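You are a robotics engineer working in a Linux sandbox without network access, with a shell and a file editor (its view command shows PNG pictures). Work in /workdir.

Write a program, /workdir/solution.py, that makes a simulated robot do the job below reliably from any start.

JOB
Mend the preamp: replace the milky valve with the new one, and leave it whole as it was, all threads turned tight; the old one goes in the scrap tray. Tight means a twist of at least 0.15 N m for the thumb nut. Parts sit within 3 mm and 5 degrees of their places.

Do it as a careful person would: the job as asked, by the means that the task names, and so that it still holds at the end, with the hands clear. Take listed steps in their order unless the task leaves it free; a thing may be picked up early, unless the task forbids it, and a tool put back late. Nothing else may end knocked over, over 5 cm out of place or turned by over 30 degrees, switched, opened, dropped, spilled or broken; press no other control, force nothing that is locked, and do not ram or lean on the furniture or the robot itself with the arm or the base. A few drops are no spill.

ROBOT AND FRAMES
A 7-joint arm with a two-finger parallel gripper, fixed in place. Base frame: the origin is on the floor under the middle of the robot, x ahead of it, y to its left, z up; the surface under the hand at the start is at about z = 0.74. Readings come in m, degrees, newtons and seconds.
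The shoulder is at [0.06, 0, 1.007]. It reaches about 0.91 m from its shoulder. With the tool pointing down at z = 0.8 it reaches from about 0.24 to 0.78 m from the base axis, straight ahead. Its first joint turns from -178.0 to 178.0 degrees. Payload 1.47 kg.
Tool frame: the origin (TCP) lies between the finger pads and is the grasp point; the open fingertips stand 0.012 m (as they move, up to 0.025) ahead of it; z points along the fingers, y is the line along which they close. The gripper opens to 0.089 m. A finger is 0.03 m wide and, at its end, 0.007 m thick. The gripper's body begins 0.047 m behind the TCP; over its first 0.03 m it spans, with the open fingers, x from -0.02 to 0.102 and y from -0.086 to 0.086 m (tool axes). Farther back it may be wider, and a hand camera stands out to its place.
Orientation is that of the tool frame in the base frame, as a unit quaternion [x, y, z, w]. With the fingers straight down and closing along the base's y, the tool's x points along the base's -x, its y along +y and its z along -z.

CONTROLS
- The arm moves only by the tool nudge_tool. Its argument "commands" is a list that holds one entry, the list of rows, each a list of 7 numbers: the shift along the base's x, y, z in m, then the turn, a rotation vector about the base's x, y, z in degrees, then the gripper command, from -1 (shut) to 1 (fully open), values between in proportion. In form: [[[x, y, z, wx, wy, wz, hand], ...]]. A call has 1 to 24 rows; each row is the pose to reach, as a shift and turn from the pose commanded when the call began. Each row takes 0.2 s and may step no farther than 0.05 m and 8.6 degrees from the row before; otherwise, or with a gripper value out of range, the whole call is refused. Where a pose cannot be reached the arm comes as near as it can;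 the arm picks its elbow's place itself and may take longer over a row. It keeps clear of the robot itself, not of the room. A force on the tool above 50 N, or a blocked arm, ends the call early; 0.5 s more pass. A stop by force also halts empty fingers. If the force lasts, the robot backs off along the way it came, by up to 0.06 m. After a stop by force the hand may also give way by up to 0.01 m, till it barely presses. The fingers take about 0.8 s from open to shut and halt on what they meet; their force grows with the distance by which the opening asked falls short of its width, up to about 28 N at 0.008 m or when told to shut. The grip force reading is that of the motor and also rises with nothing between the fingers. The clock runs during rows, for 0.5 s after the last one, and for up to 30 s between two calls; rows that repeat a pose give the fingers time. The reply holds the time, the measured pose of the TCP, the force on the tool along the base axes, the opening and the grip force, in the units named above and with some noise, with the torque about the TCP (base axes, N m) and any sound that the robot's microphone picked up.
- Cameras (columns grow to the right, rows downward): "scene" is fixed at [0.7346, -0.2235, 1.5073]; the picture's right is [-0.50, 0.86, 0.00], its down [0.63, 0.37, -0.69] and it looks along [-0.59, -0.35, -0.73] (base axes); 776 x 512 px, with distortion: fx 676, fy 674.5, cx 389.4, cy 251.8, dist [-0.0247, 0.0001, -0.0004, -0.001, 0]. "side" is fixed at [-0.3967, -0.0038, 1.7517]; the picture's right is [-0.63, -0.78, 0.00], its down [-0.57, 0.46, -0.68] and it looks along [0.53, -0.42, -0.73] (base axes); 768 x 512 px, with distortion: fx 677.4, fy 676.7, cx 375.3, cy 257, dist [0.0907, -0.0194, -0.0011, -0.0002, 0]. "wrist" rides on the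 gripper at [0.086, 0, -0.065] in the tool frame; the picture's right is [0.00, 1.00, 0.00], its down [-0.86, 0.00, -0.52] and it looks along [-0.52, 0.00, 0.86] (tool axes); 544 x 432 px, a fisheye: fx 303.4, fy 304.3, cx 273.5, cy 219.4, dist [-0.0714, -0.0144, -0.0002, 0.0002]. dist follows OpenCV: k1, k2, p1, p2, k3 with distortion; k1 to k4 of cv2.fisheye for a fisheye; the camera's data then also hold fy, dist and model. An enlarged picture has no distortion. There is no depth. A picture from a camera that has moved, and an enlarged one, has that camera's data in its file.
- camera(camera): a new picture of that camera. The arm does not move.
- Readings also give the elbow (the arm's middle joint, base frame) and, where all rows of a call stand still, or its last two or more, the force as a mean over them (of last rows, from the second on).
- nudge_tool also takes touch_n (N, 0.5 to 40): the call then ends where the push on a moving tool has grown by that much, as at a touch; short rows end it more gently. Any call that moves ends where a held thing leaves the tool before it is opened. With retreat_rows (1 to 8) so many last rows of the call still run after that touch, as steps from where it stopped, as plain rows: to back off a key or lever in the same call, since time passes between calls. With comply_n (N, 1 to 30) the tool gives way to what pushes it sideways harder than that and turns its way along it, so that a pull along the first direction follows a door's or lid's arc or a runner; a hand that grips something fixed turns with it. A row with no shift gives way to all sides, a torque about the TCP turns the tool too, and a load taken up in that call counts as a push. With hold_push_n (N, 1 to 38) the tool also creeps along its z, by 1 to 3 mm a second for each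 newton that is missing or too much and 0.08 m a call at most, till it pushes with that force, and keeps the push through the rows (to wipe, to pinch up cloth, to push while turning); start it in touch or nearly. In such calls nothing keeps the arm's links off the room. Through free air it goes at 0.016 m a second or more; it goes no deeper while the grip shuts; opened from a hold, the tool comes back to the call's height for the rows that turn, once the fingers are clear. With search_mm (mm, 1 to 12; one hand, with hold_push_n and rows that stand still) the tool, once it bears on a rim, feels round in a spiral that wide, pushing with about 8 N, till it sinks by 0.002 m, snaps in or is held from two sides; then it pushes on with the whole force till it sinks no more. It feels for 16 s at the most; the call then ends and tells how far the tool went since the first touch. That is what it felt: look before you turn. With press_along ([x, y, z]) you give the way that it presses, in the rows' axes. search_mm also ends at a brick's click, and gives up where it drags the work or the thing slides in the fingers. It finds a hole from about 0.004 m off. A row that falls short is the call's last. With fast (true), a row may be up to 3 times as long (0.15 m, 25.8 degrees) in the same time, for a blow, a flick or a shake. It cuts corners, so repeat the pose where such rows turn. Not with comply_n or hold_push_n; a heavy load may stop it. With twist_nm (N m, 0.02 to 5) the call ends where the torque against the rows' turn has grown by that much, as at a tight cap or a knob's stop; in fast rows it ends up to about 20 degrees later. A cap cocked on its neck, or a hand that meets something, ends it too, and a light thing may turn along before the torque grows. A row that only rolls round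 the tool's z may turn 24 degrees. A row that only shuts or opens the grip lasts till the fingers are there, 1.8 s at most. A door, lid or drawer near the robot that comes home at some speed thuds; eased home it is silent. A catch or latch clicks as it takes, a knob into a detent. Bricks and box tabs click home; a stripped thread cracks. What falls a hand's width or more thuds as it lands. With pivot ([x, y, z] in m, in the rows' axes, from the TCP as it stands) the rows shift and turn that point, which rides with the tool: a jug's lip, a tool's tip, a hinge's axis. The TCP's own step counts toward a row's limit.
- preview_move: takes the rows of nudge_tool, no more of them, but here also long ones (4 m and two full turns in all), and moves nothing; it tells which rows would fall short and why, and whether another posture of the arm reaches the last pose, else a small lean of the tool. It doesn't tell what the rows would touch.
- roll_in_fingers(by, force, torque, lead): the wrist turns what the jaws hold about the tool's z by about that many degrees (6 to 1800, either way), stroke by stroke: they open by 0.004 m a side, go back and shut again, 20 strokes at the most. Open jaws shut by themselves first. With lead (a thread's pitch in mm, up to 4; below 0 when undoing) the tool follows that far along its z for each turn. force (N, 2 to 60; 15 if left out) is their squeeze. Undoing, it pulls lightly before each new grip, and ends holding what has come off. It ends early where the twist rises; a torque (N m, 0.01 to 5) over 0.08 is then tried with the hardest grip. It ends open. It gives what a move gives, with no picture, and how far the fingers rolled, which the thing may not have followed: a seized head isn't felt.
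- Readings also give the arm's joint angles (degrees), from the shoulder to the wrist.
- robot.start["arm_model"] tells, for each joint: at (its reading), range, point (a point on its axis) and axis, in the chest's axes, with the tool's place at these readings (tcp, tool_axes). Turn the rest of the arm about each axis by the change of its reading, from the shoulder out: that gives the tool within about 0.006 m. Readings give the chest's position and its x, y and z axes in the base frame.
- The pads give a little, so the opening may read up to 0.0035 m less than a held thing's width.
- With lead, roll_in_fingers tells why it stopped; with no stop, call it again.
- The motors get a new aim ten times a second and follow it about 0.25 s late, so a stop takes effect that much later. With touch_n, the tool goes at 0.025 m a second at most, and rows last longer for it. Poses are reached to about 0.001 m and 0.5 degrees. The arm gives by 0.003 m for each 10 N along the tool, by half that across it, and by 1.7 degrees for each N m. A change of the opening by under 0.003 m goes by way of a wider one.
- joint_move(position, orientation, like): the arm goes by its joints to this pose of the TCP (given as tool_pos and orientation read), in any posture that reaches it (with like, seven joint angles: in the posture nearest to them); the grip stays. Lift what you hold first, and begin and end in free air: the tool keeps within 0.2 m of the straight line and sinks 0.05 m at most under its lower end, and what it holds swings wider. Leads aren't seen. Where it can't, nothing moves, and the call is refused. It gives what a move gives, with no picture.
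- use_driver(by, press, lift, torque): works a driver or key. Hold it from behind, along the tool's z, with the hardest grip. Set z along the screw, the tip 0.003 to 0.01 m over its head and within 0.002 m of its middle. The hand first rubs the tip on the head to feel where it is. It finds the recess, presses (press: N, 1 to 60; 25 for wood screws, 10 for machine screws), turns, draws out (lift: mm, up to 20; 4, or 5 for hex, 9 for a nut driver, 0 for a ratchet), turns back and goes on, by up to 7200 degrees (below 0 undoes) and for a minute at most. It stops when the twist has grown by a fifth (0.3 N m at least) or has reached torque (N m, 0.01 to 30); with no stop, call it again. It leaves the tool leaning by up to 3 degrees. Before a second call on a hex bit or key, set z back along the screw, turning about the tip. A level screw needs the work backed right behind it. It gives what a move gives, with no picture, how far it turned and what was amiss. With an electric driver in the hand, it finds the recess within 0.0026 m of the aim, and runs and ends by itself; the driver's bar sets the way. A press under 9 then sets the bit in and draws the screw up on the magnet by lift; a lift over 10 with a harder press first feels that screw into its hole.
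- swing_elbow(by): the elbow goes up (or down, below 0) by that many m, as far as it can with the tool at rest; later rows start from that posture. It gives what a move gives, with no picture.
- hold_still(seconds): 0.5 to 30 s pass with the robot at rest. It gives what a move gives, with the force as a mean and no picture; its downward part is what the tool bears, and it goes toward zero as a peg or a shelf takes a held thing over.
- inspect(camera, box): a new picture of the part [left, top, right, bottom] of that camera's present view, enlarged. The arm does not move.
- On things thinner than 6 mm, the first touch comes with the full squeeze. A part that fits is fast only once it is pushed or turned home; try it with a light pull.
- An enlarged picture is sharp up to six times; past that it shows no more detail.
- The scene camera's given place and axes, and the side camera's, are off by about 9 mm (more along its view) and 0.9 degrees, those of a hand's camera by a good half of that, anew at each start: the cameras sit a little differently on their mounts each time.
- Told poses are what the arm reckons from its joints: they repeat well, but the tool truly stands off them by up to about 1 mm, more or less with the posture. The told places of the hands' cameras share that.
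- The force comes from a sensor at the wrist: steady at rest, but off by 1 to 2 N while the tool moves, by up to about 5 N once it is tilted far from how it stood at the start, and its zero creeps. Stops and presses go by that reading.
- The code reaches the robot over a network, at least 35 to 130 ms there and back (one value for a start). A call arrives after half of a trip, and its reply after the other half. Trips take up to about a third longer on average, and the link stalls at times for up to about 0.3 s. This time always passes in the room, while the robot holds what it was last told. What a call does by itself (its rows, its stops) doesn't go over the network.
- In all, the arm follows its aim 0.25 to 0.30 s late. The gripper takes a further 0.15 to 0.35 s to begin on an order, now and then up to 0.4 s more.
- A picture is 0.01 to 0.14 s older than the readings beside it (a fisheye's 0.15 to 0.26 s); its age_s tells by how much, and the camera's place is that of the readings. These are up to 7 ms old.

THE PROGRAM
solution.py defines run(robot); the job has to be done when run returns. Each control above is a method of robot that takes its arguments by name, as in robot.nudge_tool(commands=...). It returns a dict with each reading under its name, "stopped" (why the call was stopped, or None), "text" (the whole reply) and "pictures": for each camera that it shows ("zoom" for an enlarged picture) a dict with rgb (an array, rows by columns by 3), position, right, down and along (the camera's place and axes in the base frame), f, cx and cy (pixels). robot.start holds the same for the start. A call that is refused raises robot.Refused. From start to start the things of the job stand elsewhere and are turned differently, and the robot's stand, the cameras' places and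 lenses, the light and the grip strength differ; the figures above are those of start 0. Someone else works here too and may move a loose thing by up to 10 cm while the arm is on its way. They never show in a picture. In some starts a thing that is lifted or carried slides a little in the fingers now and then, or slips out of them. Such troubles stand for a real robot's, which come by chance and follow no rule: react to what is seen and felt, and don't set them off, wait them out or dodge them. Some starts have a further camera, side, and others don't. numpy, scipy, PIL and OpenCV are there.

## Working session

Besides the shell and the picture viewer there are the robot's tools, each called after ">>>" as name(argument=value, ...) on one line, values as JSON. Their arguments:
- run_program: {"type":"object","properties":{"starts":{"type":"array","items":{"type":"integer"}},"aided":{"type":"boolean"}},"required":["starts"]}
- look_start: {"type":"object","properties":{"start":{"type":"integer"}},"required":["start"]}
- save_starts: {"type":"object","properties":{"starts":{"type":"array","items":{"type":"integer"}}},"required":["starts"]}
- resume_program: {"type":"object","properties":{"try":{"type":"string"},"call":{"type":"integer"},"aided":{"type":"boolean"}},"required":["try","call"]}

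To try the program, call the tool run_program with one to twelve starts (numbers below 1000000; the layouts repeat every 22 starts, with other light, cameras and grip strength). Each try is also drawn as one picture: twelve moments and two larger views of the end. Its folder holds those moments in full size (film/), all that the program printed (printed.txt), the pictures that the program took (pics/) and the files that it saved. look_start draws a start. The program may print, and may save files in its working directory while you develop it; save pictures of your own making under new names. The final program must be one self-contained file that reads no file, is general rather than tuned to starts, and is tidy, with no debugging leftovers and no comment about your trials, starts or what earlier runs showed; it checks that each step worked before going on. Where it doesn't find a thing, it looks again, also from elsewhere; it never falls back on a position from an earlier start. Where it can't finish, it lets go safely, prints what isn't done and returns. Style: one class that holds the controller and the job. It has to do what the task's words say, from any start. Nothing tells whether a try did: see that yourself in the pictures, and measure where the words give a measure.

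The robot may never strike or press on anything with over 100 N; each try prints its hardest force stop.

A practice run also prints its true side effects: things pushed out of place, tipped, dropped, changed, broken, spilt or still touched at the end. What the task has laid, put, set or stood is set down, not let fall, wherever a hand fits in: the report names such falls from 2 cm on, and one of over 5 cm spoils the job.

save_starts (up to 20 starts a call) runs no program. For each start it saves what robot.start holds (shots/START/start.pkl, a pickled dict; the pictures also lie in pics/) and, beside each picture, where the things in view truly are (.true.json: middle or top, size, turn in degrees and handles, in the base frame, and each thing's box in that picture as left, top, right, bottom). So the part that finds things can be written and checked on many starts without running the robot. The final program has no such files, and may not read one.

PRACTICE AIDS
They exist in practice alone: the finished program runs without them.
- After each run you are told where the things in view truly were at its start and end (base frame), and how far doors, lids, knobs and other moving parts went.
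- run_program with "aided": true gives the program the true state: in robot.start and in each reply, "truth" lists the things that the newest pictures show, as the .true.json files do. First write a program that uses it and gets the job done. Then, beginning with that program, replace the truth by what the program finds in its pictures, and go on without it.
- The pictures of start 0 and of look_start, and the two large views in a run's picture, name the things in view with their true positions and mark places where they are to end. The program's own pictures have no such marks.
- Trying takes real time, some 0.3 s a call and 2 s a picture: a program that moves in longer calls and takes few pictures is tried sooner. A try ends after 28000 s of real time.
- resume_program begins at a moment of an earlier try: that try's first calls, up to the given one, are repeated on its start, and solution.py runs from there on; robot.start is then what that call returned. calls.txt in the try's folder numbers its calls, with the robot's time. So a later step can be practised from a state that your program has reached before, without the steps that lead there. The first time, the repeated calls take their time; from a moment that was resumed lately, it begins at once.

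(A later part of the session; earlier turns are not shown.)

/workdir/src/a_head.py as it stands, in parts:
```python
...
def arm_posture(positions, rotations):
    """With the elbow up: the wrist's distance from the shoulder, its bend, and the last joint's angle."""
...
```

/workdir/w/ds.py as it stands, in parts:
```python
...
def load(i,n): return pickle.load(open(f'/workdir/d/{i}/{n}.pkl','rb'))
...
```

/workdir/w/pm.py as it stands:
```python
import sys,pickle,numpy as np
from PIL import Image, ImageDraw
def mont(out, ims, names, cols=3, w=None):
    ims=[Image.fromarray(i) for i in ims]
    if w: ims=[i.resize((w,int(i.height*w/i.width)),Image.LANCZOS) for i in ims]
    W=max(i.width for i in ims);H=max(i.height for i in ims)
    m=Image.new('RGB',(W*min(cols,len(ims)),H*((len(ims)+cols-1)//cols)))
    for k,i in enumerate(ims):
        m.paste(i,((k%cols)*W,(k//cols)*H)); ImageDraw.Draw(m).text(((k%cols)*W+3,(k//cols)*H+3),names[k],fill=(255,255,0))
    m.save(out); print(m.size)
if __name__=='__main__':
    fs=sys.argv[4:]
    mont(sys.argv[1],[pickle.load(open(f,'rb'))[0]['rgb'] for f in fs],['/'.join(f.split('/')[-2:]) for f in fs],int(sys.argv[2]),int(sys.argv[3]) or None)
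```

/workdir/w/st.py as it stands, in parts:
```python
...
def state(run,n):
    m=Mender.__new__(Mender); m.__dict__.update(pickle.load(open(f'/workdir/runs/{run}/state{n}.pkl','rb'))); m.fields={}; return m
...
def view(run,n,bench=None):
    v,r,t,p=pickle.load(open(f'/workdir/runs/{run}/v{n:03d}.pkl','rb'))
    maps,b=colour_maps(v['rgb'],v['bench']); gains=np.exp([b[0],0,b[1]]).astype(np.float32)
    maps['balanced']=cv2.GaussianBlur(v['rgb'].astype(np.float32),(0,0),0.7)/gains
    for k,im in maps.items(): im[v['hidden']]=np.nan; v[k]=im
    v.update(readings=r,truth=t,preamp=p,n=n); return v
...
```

```bash
cd /workdir; tail -13 runs/018_start6/log.txt | grep '!' | cut -c1-250 | head -3; python - <<'E'
import sys; sys.path.insert(0,'/workdir/w')
from st import *
for n in (21,23,25,27,28,29,30,31):
    r=view('018_start6',n)['readings']; p=np.array(r['tool_pos']),Rotation.from_quat(r['orientation']).as_matrix(); print(n,r['joint angles'],np.round(arm_posture(*p),2),r['elbow'])
for n in (212,216):
    r=state('018_start6',n).readings; p=np.array(r['tool_pos']),Rotation.from_quat(r['orientation']).as_matrix(); print(n,r['joint angles'],np.round(arm_posture(*p),2),r['elbow'],p[0],p[1][:,2])
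s=pickle.load(open('shots/0/start.pkl','rb')); print(s['arm_model'])
E
```

```text
 372.1  ! 224 {} z 0.9527 F [0.2, 0.0, 0.0] out of reach, approached as far as the arm can: row 1 (row 1: joint 6, 7 at its end (1 is at the shoulder); short by 0.016 m and 0.0 degrees)
 376.4  ! 227 {} z 0.9627 F [0.4, 0.0, -0.2] out of reach, approached as far as the arm can: row 2 (row 2: joint 6, 7 at its end (1 is at the shoulder); short by 0.005 m and 0.0 degrees)
 377.4  ! 228 {} z 0.9689 F [0.2, -0.1, -0.4] out of reach, approached as far as the arm can: row 1 (row 1: joint 6, 7 at its end (1 is at the shoulder); short by 0.009 m and 0.0 degrees)
21 [-32.0, 25.7, -0.5, 78.8, 0.2, 75.6, 149.9] [  0.57  88.47 150.14] [0.2078, -0.0931, 1.248]
23 [-34.6, 35.1, 6.8, 76.8, -14.3, 71.0, 108.8] [  0.58  83.12 104.7 ] [0.2369, -0.115, 1.2168]
25 [-20.2, 56.9, 11.5, 52.0, -20.7, 69.8, 80.7] [ 0.63 81.21 74.88] [0.3201, -0.084, 1.124]
27 [-29.6, 52.8, 16.2, 43.8, -13.0, 84.6, 69.9] [ 0.64 97.16 65.36] [0.2969, -0.118, 1.144]
28 [-65.2, 0.1, 4.8, 130.5, -0.2, 49.3, 42.3] [ 0.39 62.16 42.3 ] [0.0858, -0.0461, 1.2999]
29 [-73.2, -8.8, 12.1, 139.8, 2.5, 48.8, 129.7] [  0.34  61.61 131.65] [0.0721, -0.003, 1.3039]
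30 [-53.0, 30.9, -39.5, 143.7, -82.4, -66.4, 17.7] [   0.26   48.06 -128.95] [0.1451, -0.168, 1.2379]
31 [-55.1, 35.9, -37.2, 142.8, -79.5, -69.0, 13.6] [   0.27   48.26 -134.34] [0.1519, -0.1869, 1.2201]
212 [0.5, 63.7, -63.8, 54.6, -126.8, -94.5, 175.2] [ 0.49 79.12 19.62] [0.3331, -0.045, 1.1159] [ 0.5379 -0.1734  0.9057] [-0.1056  0.098  -0.9896]
216 [1.3, 61.2, -64.6, 55.7, -128.1, -95.4, 174.6] [ 0.49 81.22 19.4 ] [0.3291, -0.0408, 1.128] [ 0.5331 -0.1733  0.9273] [-0.0973  0.0924 -0.991 ]
{'at': [-24.76, -11.55, -19.2, 97.56, -3.78, 93.37, 136.21], 'range': [[-175.0, 175.0], [-116.0, 118.0], [-175.0, 175.0], [-3.0, 181.0], [-175.0, 175.0], [-95.0, 178.0], [-175.0, 175.0]], 'point': [[0.06, 0.0, 0.0], [0.06, 0.0, 0.0], [0.0067, 0.0246, 0.2871], [0.0436, -0.0114, 0.297], [0.2835, -0.2487, 0.3943], [0.2835, -0.2487, 0.3943], [0.3383, -0.3013, 0.2973]], 'axis': [[0.0, 0.0, 1.0], [0.4189, 0.908, 0.0], [-0.1819, 0.0839, 0.9797], [0.6881, 0.7226, 0.0659], [0.7202, -0.6912, 0.0587], [0.6924, 0.7215, 0.0001], [0.0, 0.0002, -1.0]], 'slides': [False, False, False, False, False, False, False], 'tcp': [0.3383, -0.3013, 0.1475], 'tool_axes': [[-1.0, 0.0005, 0.0], [0.0005, 1.0, 0.0002], [0.0, 0.0002, -1.0]]}
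```

```bash
cd /workdir; wc -l src/*.py; cat mk.sh; cat src/a_head.py
```

```text
  230 src/a2_map.py
  453 src/a_head.py
  821 src/b_class.py
   17 src/x_hand.py
   28 src/x_tight.py
  100 src/z_dev.py
 1649 total
#!/bin/bash
cd /workdir; cat src/a_head.py src/a2_map.py src/b_class.py > solution.py
for f in "$@"; do cat src/$f.py >> solution.py; done
python -m py_compile solution.py && (python -m pyflakes solution.py 2>/dev/null | head; wc -l solution.py)
"""Mend the preamp: swap the milky valve for the new one and close everything up again.

Lengths are in m and angles in degrees. A pose is a pair (position, rotation matrix).
The preamp's frame lies on the floor under the middle of its guard: x runs along the
guard, y from the preamp's front to its back.
"""
import itertools

import cv2
import numpy as np
from scipy import ndimage
from scipy.spatial.transform import Rotation

# The robot.
SHOULDER = np.array([0.06, 0.0, 1.007])
FULL_OPENING = 0.089
FINGERTIP = 0.0247          # ahead of the TCP, with the fingers nearly shut
# A finger's sections: where each begins and ends, back from the tip, and how thick it is there.
FINGER = (((0, 0.016), (0.008, 0.008)), ((0.016, 0.04), (0.015, 0.016)), ((0.04, 0.082), (0.018, 0.054)))
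WRIST_REACH = 0.638         # from the shoulder to the wrist joint
ROLL_LIMIT = 163.0          # of the last joint
CRUISE = 1.16               # a height of the TCP that clears everything on the bench
FINGERS_DOWN = np.diag([-1.0, 1.0, -1.0])
UP = np.array([0.0, 0.0, 1.0])

# The parts.
NUTS = ('left nut', 'right nut')
BENCH = 0.74
CHASSIS_TOP = BENCH + 0.046
SOCKET_TOP = BENCH + 0.059
GUARD_TOP = BENCH + 0.144
STUD_TOP = BENCH + 0.154
STUD_X, SOCKET_X = 0.068, 0.026
GUARD_HALF, GUARD_HEIGHT = (0.08, 0.026), 0.049
NUT_RADIUS, NUT_HEIGHT, THREAD_PITCH = 0.0121, 0.016, 0.0008
VALVE_RADIUS, VALVE_LENGTH = 0.0146, 0.085
BASE_RADIUS, BASE_SPAN = 0.0156, (0.013, 0.032)     # the valve's base, from the spigot's tip
LYING = 91.5                # the lean of a valve that lies on its side
TRAY_HALF, TRAY_HEIGHT = (0.0425, 0.0625), 0.028
TIGHT, WELL_TIGHT = 0.15, 0.24      # N m: what is asked, and what is aimed for

# The work.
NUT_GRIP, VALVE_GRIP = 0.0115, 0.069    # the TCP over a nut's top, and over a valve's tip
STROKE = 324.0              # of the wrist on a thread
MOST_SETBACKS = 14
HOVER = 0.06                # from where a part is looked at before it is gripped
# Where the hand camera surveys the bench from, in the preamp's frame: x, y, heading and pitch.
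SURVEY = ((-0.3, -0.08, 0, 0), (-0.05, -0.08, 0, 0), (0.2, -0.08, 0, 0),
          (0.3, 0.12, 270, 20), (0.05, 0.15, 270, 20), (-0.2, 0.15, 270, 20),
          (-0.1, -0.08, 180, 0), (0.2, -0.1, 180, 0), (0.42, -0.1, 180, 0))

# The map of the bench: its cell size and its extent in the preamp's frame.
CELL = 0.004
MAP_LOW, MAP_HIGH = np.array([-0.48, -0.36]), np.array([0.48, 0.36])
LEVELS = BENCH + 0.006 + 0.008 * np.arange(36)

# Channel weights that make an outline a rising edge, going from the part outward.
DARK = np.array([1.0, 1.0, 1.0]) / 3
BRASS = np.array([-0.5, -0.5, 1.0])
MILKY = np.array([0.4, 0.4, -1.1])
TEAL = np.array([1.0, -0.5, -0.5])
RED = np.array([-0.4, 1.0, 0.0])


def require(condition, setback):
    """A setback ends the present attempt at a step."""
    if not condition:
        raise RuntimeError(setback)


def turn(axis, angle):
    """Rotation matrix about 'x', 'y' or 'z'."""
    c, s = np.cos(np.radians(angle)), np.sin(np.radians(angle))
    rows = {'x': [[1, 0, 0], [0, c, -s], [0, s, c]],
            'y': [[c, 0, s], [0, 1, 0], [-s, 0, c]],
            'z': [[c, -s, 0], [s, c, 0], [0, 0, 1]]}
    return np.array(rows[axis])


def wrap(angle):
    return (angle + 180) % 360 - 180


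def bearing(vector):
    return np.degrees(np.arctan2(vector[1], vector[0]))


def unit(vector):
    return vector / (np.linalg.norm(vector, axis=-1, keepdims=True) + 1e-12)


def ramp(value, zero, one):
    return np.clip((value - zero) / (one - zero), 0, 1)


def tool_down(heading, pitch=0.0):
    """The fingers down and the hand camera looking along heading; a pitch raises the camera."""
    return turn('z', heading) @ turn('y', pitch) @ FINGERS_DOWN


def heading_of(rotation):
    return bearing(rotation[:, 1]) - 90


def compose(outer, inner):
    return outer[0] + outer[1] @ inner[0], outer[1] @ inner[1]


def invert(pose):
    return -pose[1].T @ pose[0], pose[1].T


def raised(pose, height):
    return pose[0] + height * UP, pose[1]


def upright(rotation):
    """The rotation after the smallest turn that stands its z upright."""
    axis = np.cross(rotation[:, 2], UP)
    angle = np.arctan2(np.linalg.norm(axis), rotation[2, 2])
    return Rotation.from_rotvec(unit(axis) * angle).as_matrix() @ rotation


def lean(rotation):
    """How far the z of a rotation is from upright."""
    return np.degrees(np.arccos(np.clip(rotation[2, 2], -1, 1)))


def tilt_of(tool):
    """How far the fingers of a tool pose are from pointing straight down."""
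    return lean(tool[1] @ FINGERS_DOWN)


def arm_posture(positions, rotations):
    """With the elbow up: the wrist's distance from the shoulder, its bend, and the last joint's angle."""
    along = rotations[..., 2]
    flange = positions - 0.247 * along - SHOULDER
    outward = unit(flange * [1, 1, 0])
    offset = outward
    for _ in range(3):
        wrist = flange - 0.076 * offset
        distance = np.linalg.norm(wrist, axis=-1)
        slope = np.arcsin(wrist[..., 2] / distance) - np.arccos(
            np.clip((distance ** 2 + 0.351 ** 2 - 0.297 ** 2) / (2 * 0.351 * distance), -1, 1))
        forearm = np.cos(slope)[..., None] * outward + np.sin(slope)[..., None] * UP
        cosine = (forearm * along).sum(-1)
        offset = unit(forearm - cosine[..., None] * along)
    bend = np.degrees(np.arccos(np.clip(cosine, -1, 1))) * np.sign((offset * (outward + UP * 0.5)).sum(-1))
    roll = np.degrees(np.arctan2(-(offset * rotations[..., 1]).sum(-1), (offset * rotations[..., 0]).sum(-1)))
    return distance, bend, roll


def within_reach(pose):
    """The pose, drawn toward the shoulder as far as the arm's length asks for."""
    position, rotation = pose
    inward = unit((SHOULDER - position) * [1, 1, 0])
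    for _ in range(4):
        position = position + inward * max(0.0, arm_posture(position, rotation)[0] - WRIST_REACH)
    return position, rotation


def box_points(low, high, spacing):
    """Points on the faces of a box."""
    ticks = [np.linspace(a, b, max(2, int(np.ceil((b - a) / spacing)) + 1)) for a, b in zip(low, high)]
    points = np.array(list(itertools.product(*ticks)))
    return points[(np.isclose(points, low) | np.isclose(points, high)).any(1)]


def finger_sections(opening):
    """Points on each section of the two fingers, in the tool frame."""
    tip = FINGERTIP - 0.0127 * ramp(opening, 0.04, FULL_OPENING) ** 2
    sections = []
    for (ends, thickness), side in itertools.product(FINGER, (-1, 1)):
        x, y, back = box_points((-0.015, 0, ends[0]), (0.015, thickness[1], ends[1]), 0.01).T
        y = y * np.interp(back, ends, thickness) / thickness[1]
        sections.append(np.stack([x, side * (opening / 2 + y), tip - back], 1))
    return sections


def hand_points(opening):
    """Points on the fingers, the hand, its camera and the wrist, in the tool frame."""
    return np.vstack([*finger_sections(opening),
                      box_points((-0.022, -0.07, -0.077), (0.022, 0.07, -0.047), 0.016),
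                      box_points((-0.04, -0.06, -0.1), (0.04, 0.06, -0.077), 0.024),
                      box_points((0.04, -0.022, -0.12), (0.104, 0.022, -0.047), 0.016),
                      box_points((-0.06, -0.06, -0.29), (0.06, 0.06, -0.1), 0.032)])


def project(view, points, mount=None):
    """Pixels of base-frame points; mount is a further shift and turn of the camera."""
    local = (np.asarray(points) - view['position']) @ view['axes']
    if mount is not None:
        local = (local - mount[:3]) @ Rotation.from_rotvec(mount[3:]).as_matrix()
    x, y, z = local[..., 0], local[..., 1], local[..., 2]
    k = view.get('dist', np.zeros(4))
    if view.get('model') == 'fisheye':
        radius = np.hypot(x, y) + 1e-12
        angle = np.arctan2(radius, z)
        scale = np.where(angle < 1.2, angle * np.polyval([*k[3::-1], 1], angle ** 2), 9) / radius
    else:
        z = np.maximum(z, 1e-6)
        scale = np.polyval([k[1], k[0], 1], np.minimum((x * x + y * y) / (z * z), 1)) / z
    return np.stack([view['cx'] + view['f'] * x * scale,
                     view['cy'] + view.get('fy', view['f']) * y * scale], -1)


def sample(image, pixels):
    """Image values at an array of pixels; NaN outside the image."""
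    grid = np.clip(pixels.reshape(-1, pixels.shape[-2], 2), -9, 9999).astype(np.float32)
    values = cv2.remap(image, grid, None, cv2.INTER_LINEAR, borderValue=(np.nan,) * 4)
    return values.reshape(pixels.shape[:-1] + image.shape[2:])


def colour_maps(rgb, bench=None):
    """Soft maps of the materials in a picture, judged against the colour of the bench.

    Returns the maps and the bench's two log colour ratios, which are found unless given.
    """
    logs = np.log(cv2.GaussianBlur(rgb.astype(np.float32), (0, 0), 0.9) + 4)
    red, blue, light = logs[..., 0] - logs[..., 1], logs[..., 2] - logs[..., 1], logs.mean(2)
    bright = light >= np.percentile(light, 50)
    if bench is None:
        woody = bright & (red > 0.05) & (red < -0.85 * blue) & (blue < -0.2) & (blue > -0.9)
        bench = np.median([red[woody], blue[woody]], 1) if woody.any() else np.array([0.2, -0.4])
    red, blue = red - float(bench[0]), blue - float(bench[1])
    tint = ramp(np.abs(red + 0.4 * blue), 0.085, 0.05) * ramp(blue, 0.15, 0.08) * ramp(blue, -0.32, -0.22)
    lit = bright & (tint > 0.5)
    light = light - float(np.median(light[lit] if lit.any() else light[bright]))
    teal = ramp(red, -0.19, -0.25) * ramp(light, -2.2, -1.7) * ramp(blue, 0.55, 0.45)
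    maps = {'wood': tint * ramp(light, -1.0, -0.7),
            'brass': ramp(blue, -0.25, -0.45) * ramp(red, 0.45, 0.3),
            'red': ramp(red, 0.35, 0.55),
            'teal': teal,
            'dark': ramp(light, -0.6, -1.1) * ramp(red, 0.3, 0.15) * ramp(blue, -0.35, -0.2) * (1 - teal),
            'white': ramp(blue, 0.12, 0.2) * ramp(light, -0.75, -0.4) * ramp(np.abs(red + 0.12), 0.12, 0.08),
            'light': light}
    return maps, bench


def told_pose(picture):
    return np.array(picture['position']), np.stack([picture['right'], picture['down'], picture['along']], 1)


def make_view(picture, mount, bench, screens=()):
    """A picture with its camera's true pose and its material maps; clouds of points screen parts of it."""
    view = dict(picture, told=told_pose(picture))
    view['position'], view['axes'] = compose(view['told'], mount)
    maps, view['bench'] = colour_maps(picture['rgb'], bench)
    gains = np.exp([view['bench'][0], 0, view['bench'][1]]).astype(np.float32)
    maps['balanced'] = cv2.GaussianBlur(picture['rgb'].astype(np.float32), (0, 0), 0.7) / gains
    hidden = np.zeros(picture['rgb'].shape[:2], np.uint8)
    if picture.get('model') == 'fisheye':
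        hidden = 1 - cv2.circle(hidden, (int(picture['cx']), int(picture['cy'])), int(0.88 * picture['f']), 1, -1)
    for cloud in screens:
        cv2.fillConvexPoly(hidden, cv2.convexHull(project(view, cloud).astype(np.int32)), 1)
    for name, image in maps.items():
        image[hidden > 0] = np.nan
        view[name] = image
    return view


def plane(centre, yaw, low, high, cell, z):
    """A level grid of base-frame points; columns run along the turned x, rows along y."""
    x, y = np.meshgrid(np.arange(low[0], high[0] + 1e-9, cell), np.arange(low[1], high[1] + 1e-9, cell))
    return np.dstack([x, y, 0 * x]) @ turn('z', yaw).T + [centre[0], centre[1], z]


def seen(views, material, points):
    """For each view, how much the points look like a material; NaN where they are not in sight."""
    return np.stack([sample(view[material], project(view, points)) for view in views])


def agreed(values, share):
    """The value that lies a share of the way up among the views that see a point."""
    count = np.isfinite(values).sum(0)
    rank = (share * np.maximum(count - 1, 0) + 0.5).astype(int)
    return np.nan_to_num(np.take_along_axis(np.sort(values, 0), rank[None], 0)[0])


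def patch(cell, yaw, half, centre=(0, 0), rounding=0.0, rim=0.0):
    """An averaging kernel over a turned, rounded rectangle, or over a rim of that width round it."""
    reach = int(np.hypot(abs(centre[0]) + half[0], abs(centre[1]) + half[1]) / cell + rim / cell) + 2
    local = plane((0, 0), -yaw, [-reach * cell] * 2, [reach * cell] * 2, cell, 0)[..., :2]
    beyond = np.abs(local - centre) - half + rounding
    distance = np.linalg.norm(np.maximum(beyond, 0), axis=2) + np.minimum(beyond.max(2), 0) - rounding
    kernel = ramp(distance, rim + cell / 2, rim - cell / 2)
    if rim:
        kernel = kernel - ramp(distance, cell / 2, -cell / 2)
    return (kernel / kernel.sum()).astype(np.float32)


def average(image, kernel):
    return cv2.filter2D(image.astype(np.float32), -1, kernel, borderType=cv2.BORDER_CONSTANT)


def peaks(score, count, apart):
    """The rows and columns of the highest peaks of a score map, some cells apart."""
    score = score.astype(np.float32)
    found = []
    for _ in range(count):
        row, column = np.unravel_index(np.argmax(score), score.shape)
        found.append((row, column))
        cv2.circle(score, (int(column), int(row)), int(apart), -9.0, -1)
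    return found


def arc(centre, radius, weights, count=16, span=(0, 360)):
    """Outline points of a level circle, a row each: point, tangent, outward way, channel weights."""
    angles = np.radians(span[0] + (span[1] - span[0]) * (np.arange(count) + 0.5) / count)
    outward = np.stack([np.cos(angles), np.sin(angles), 0 * angles], 1)
    return np.hstack([centre + radius * outward, np.cross(UP, outward), outward, np.tile(weights, (count, 1))])


def rectangle(centre, half, weights, counts):
    """Outline points of a level rectangle, with so many on each side along x and along y."""
    rows = []
    for along, side in itertools.product((0, 1), (-1, 1)):
        tangent, outward = np.eye(3)[along], side * np.eye(3)[1 - along]
        for share in (np.arange(counts[along]) + 0.5) / counts[along] * 1.8 - 0.9:
            point = centre + share * half[along] * tangent + half[1 - along] * outward
            rows.append([*point, *tangent, *outward, *weights])
    return np.array(rows)


def placed(outline, position, rotation):
    """An outline moved from its part's frame into the base frame."""
    vectors = outline[:, :9].reshape(-1, 3) @ rotation.T
    return np.hstack([vectors.reshape(-1, 9) + [*position, *[0] * 6], outline[:, 9:]])


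def nut_outline(eye, bore, weights):
    """A nut's top face, which is its origin, for a camera at eye: the far rim and the bore."""
    away = bearing(-eye)
    rim = arc(np.zeros(3), NUT_RADIUS, weights, 16, (away - 70, away + 70))
    return np.vstack([rim, arc(np.zeros(3), 0.0026, DARK, 24)]) if bore else rim


def guard_outline(slots):
    """The guard's top plate, whose middle is its origin: its rim and, if asked, its slots."""
    return np.vstack([rectangle(np.zeros(3), np.subtract(GUARD_HALF, 0.0002), DARK, (16, 6))]
                     + slots * [rectangle(np.array([x, 0, 0]), (0.0019, 0.0169), DARK, (1, 2))
                                for x in np.linspace(-0.045, 0.045, 10)])


def chassis_outline(eye):
    """Those upper edges of the chassis that stand out against the bench, in the preamp's frame."""
    outline = rectangle(np.array([0, 0.02375, CHASSIS_TOP - 0.003]), (0.094, 0.05905), TEAL, (24, 16))
    outline = outline[((eye - outline[:, :3]) * outline[:, 6:9]).sum(1) < -0.004]
    for low, high in (((-0.083, -0.029, GUARD_TOP - GUARD_HEIGHT), (0.083, 0.029, GUARD_TOP + NUT_HEIGHT)),
                      ((-0.077, 0.04, CHASSIS_TOP), (-0.013, 0.078, CHASSIS_TOP + 0.049)),
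                      ((0.035, 0.047, CHASSIS_TOP), (0.065, 0.078, CHASSIS_TOP + 0.043))):
        crossings = (np.array([low, high]) - eye)[:, None] / (outline[:, :3] - eye)
        outline = outline[crossings.min(0).max(1) > crossings.max(0).min(1)]
    return outline


def socket_outline(eye, holes):
    """A socket's top face, which is its origin: its far rim and, if asked, its eight pin holes."""
    away = bearing(-eye)
    pins = [arc(turn('z', angle) @ [0.00873, 0, 0], 0.0014, DARK, 6) for angle in np.arange(22.5, 360, 45)]
    return np.vstack([arc(np.zeros(3), 0.018, -DARK, 24, (away - 80, away + 80))] + holes * pins)


def valve_outline(eye, glass):
    """A valve's outline for a camera at eye, with its glass if that has channel weights.

    Its origin is the spigot's tip, and its z points to the dome.
    """
    facing = bearing(eye)
    flank = np.degrees(np.arccos(min(1.0, BASE_RADIUS / (np.hypot(*eye[:2]) + 1e-9))))
    spread = min(flank - 5, 65) if eye[2] > BASE_SPAN[0] else 65
    rim = arc(BASE_SPAN[0] * UP, BASE_RADIUS - 0.0003, DARK, 20,
              np.array([-spread, spread]) + facing + (0 if eye[2] > BASE_SPAN[0] else 180))
    rim[:, 6:9] = 0.2 * rim[:, 6:9] * np.sign(eye[2] - BASE_SPAN[0]) - UP
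    parts, lines = [rim], [(BASE_RADIUS, np.linspace(0.015, 0.030, 8), DARK)]
    if glass is not None:
        lines.append((VALVE_RADIUS, np.linspace(0.04 if glass is DARK else 0.057, 0.07, 6), glass))
        centre = (VALVE_LENGTH - VALVE_RADIUS) * UP
        sight = unit(eye - centre)
        across = unit(np.cross(UP, sight))
        frame = np.stack([np.cross(sight, across), -across, sight], 1)
        parts.append(placed(arc(np.zeros(3), VALVE_RADIUS, glass, 20, (-80, 80)), centre, frame))
    for (radius, heights, weights), side in itertools.product(lines, (-1, 1)):
        outward = turn('z', facing + side * flank)[:, 0]
        parts += [[[*(radius * outward + height * UP), *UP, *outward, *weights]] for height in heights]
    return np.vstack(parts)


def find_edges(view, outline, reach, mount):
    """Looks across each outline point for its edge: pixels, normals in m a pixel, and weights."""
    points = outline[:, :3]
    pixels, ahead, outside = (project(view, points + 1e-4 * step, mount)
                              for step in (0, outline[:, 3:6], outline[:, 6:9]))
    normals = unit((ahead - pixels)[:, ::-1] * [1, -1])
    normals *= np.sign((normals * (outside - pixels)).sum(1))[:, None]
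    scale = view['f'] / np.linalg.norm(points - view['position'], axis=1)
    half = int(np.ceil(max(2.0, reach * np.median(scale)) * 2))
    steps = 0.5 * np.arange(-half - 1, half + 2)
    colours = sample(view['balanced'], pixels[:, None] + steps[:, None] * normals[:, None])
    profile = (colours * outline[:, None, 9:]).sum(2)
    slope, steps = np.nan_to_num(profile[:, 2:] - profile[:, :-2]), steps[1:-1]
    rows = np.arange(len(points))
    best = np.argmax(slope * np.exp(-0.5 * (steps / steps[-1]) ** 2), 1)
    inside = (best > 0) & (best < len(steps) - 1)
    for _ in range(3):
        best = np.clip(best, 1, len(steps) - 2)
        before, here, after = (slope[rows, best + k] for k in (-1, 0, 1))
        offset = steps[best] + 0.25 * np.clip((before - after) / np.minimum(before - 2 * here + after, -1e-6), -2, 2)
        best = best + np.argmax([before, here, after], 0) - 1
    weights = inside * ramp(here, 0.8, 3.0)
    weights[np.isnan(profile[:, half + 1])] = np.nan
    return pixels + offset[:, None] * normals, normals / scale[:, None], weights


def fit_outline(views, outline, pose, spread, reaches, calibrate=False):
    """Fits a part's outline to the edges in some views.

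    spread gives the expected errors of the pose: shifts along and turns about the part's axes.
    Returns the pose, the share of the outline that lies on edges and, if asked, the camera's mount.
    """
    scales = np.array([*spread[:3], *np.radians(spread[3:])] + calibrate * ([0.01] * 3 + [0.015] * 3))

    def unpack(state):
        change = state * scales
        rotation = pose[1] @ Rotation.from_rotvec(change[3:6]).as_matrix()
        return pose[0] + pose[1] @ change[:3], rotation, change[6:] if calibrate else None

    def misses(state):
        position, rotation, mount = unpack(state)
        return np.concatenate([
            ((project(view, shape[:, :3] @ rotation.T + position, mount) - pixels) * normals).sum(1)
            for view, shape, pixels, normals, _ in matches])

    state = np.zeros(len(scales))
    for reach in reaches:
        position, rotation, mount = unpack(state)
        shapes = [(view, outline((view['position'] - position) @ rotation)) for view in views]
        matches = [(view, shape, *find_edges(view, placed(shape, position, rotation), reach, mount))
                   for view, shape in shapes if len(shape)]
        if not matches:
            return pose, 0.0, mount
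        weights = np.concatenate([match[4] for match in matches])
        noise = max(reach / 4, 0.0002)
        for _ in range(3):
            miss = misses(state)
            slopes = np.stack([(misses(state + step) - miss) / 1e-3 for step in 1e-3 * np.eye(len(state))], 1)
            trust = np.nan_to_num(weights) / (noise ** 2 + miss ** 2) / 4
            state = state - np.linalg.solve(slopes.T @ (slopes * trust[:, None]) + np.eye(len(state)),
                                            slopes.T @ (trust * miss) + state)
    in_sight = np.isfinite(weights)
    on_edge = np.nan_to_num(weights) * (np.abs(misses(state)) < 0.7 * reaches[-1])
    position, rotation, mount = unpack(state)
    return (position, rotation), on_edge.sum() / max(in_sight.sum(), len(weights) / 3), mount
```

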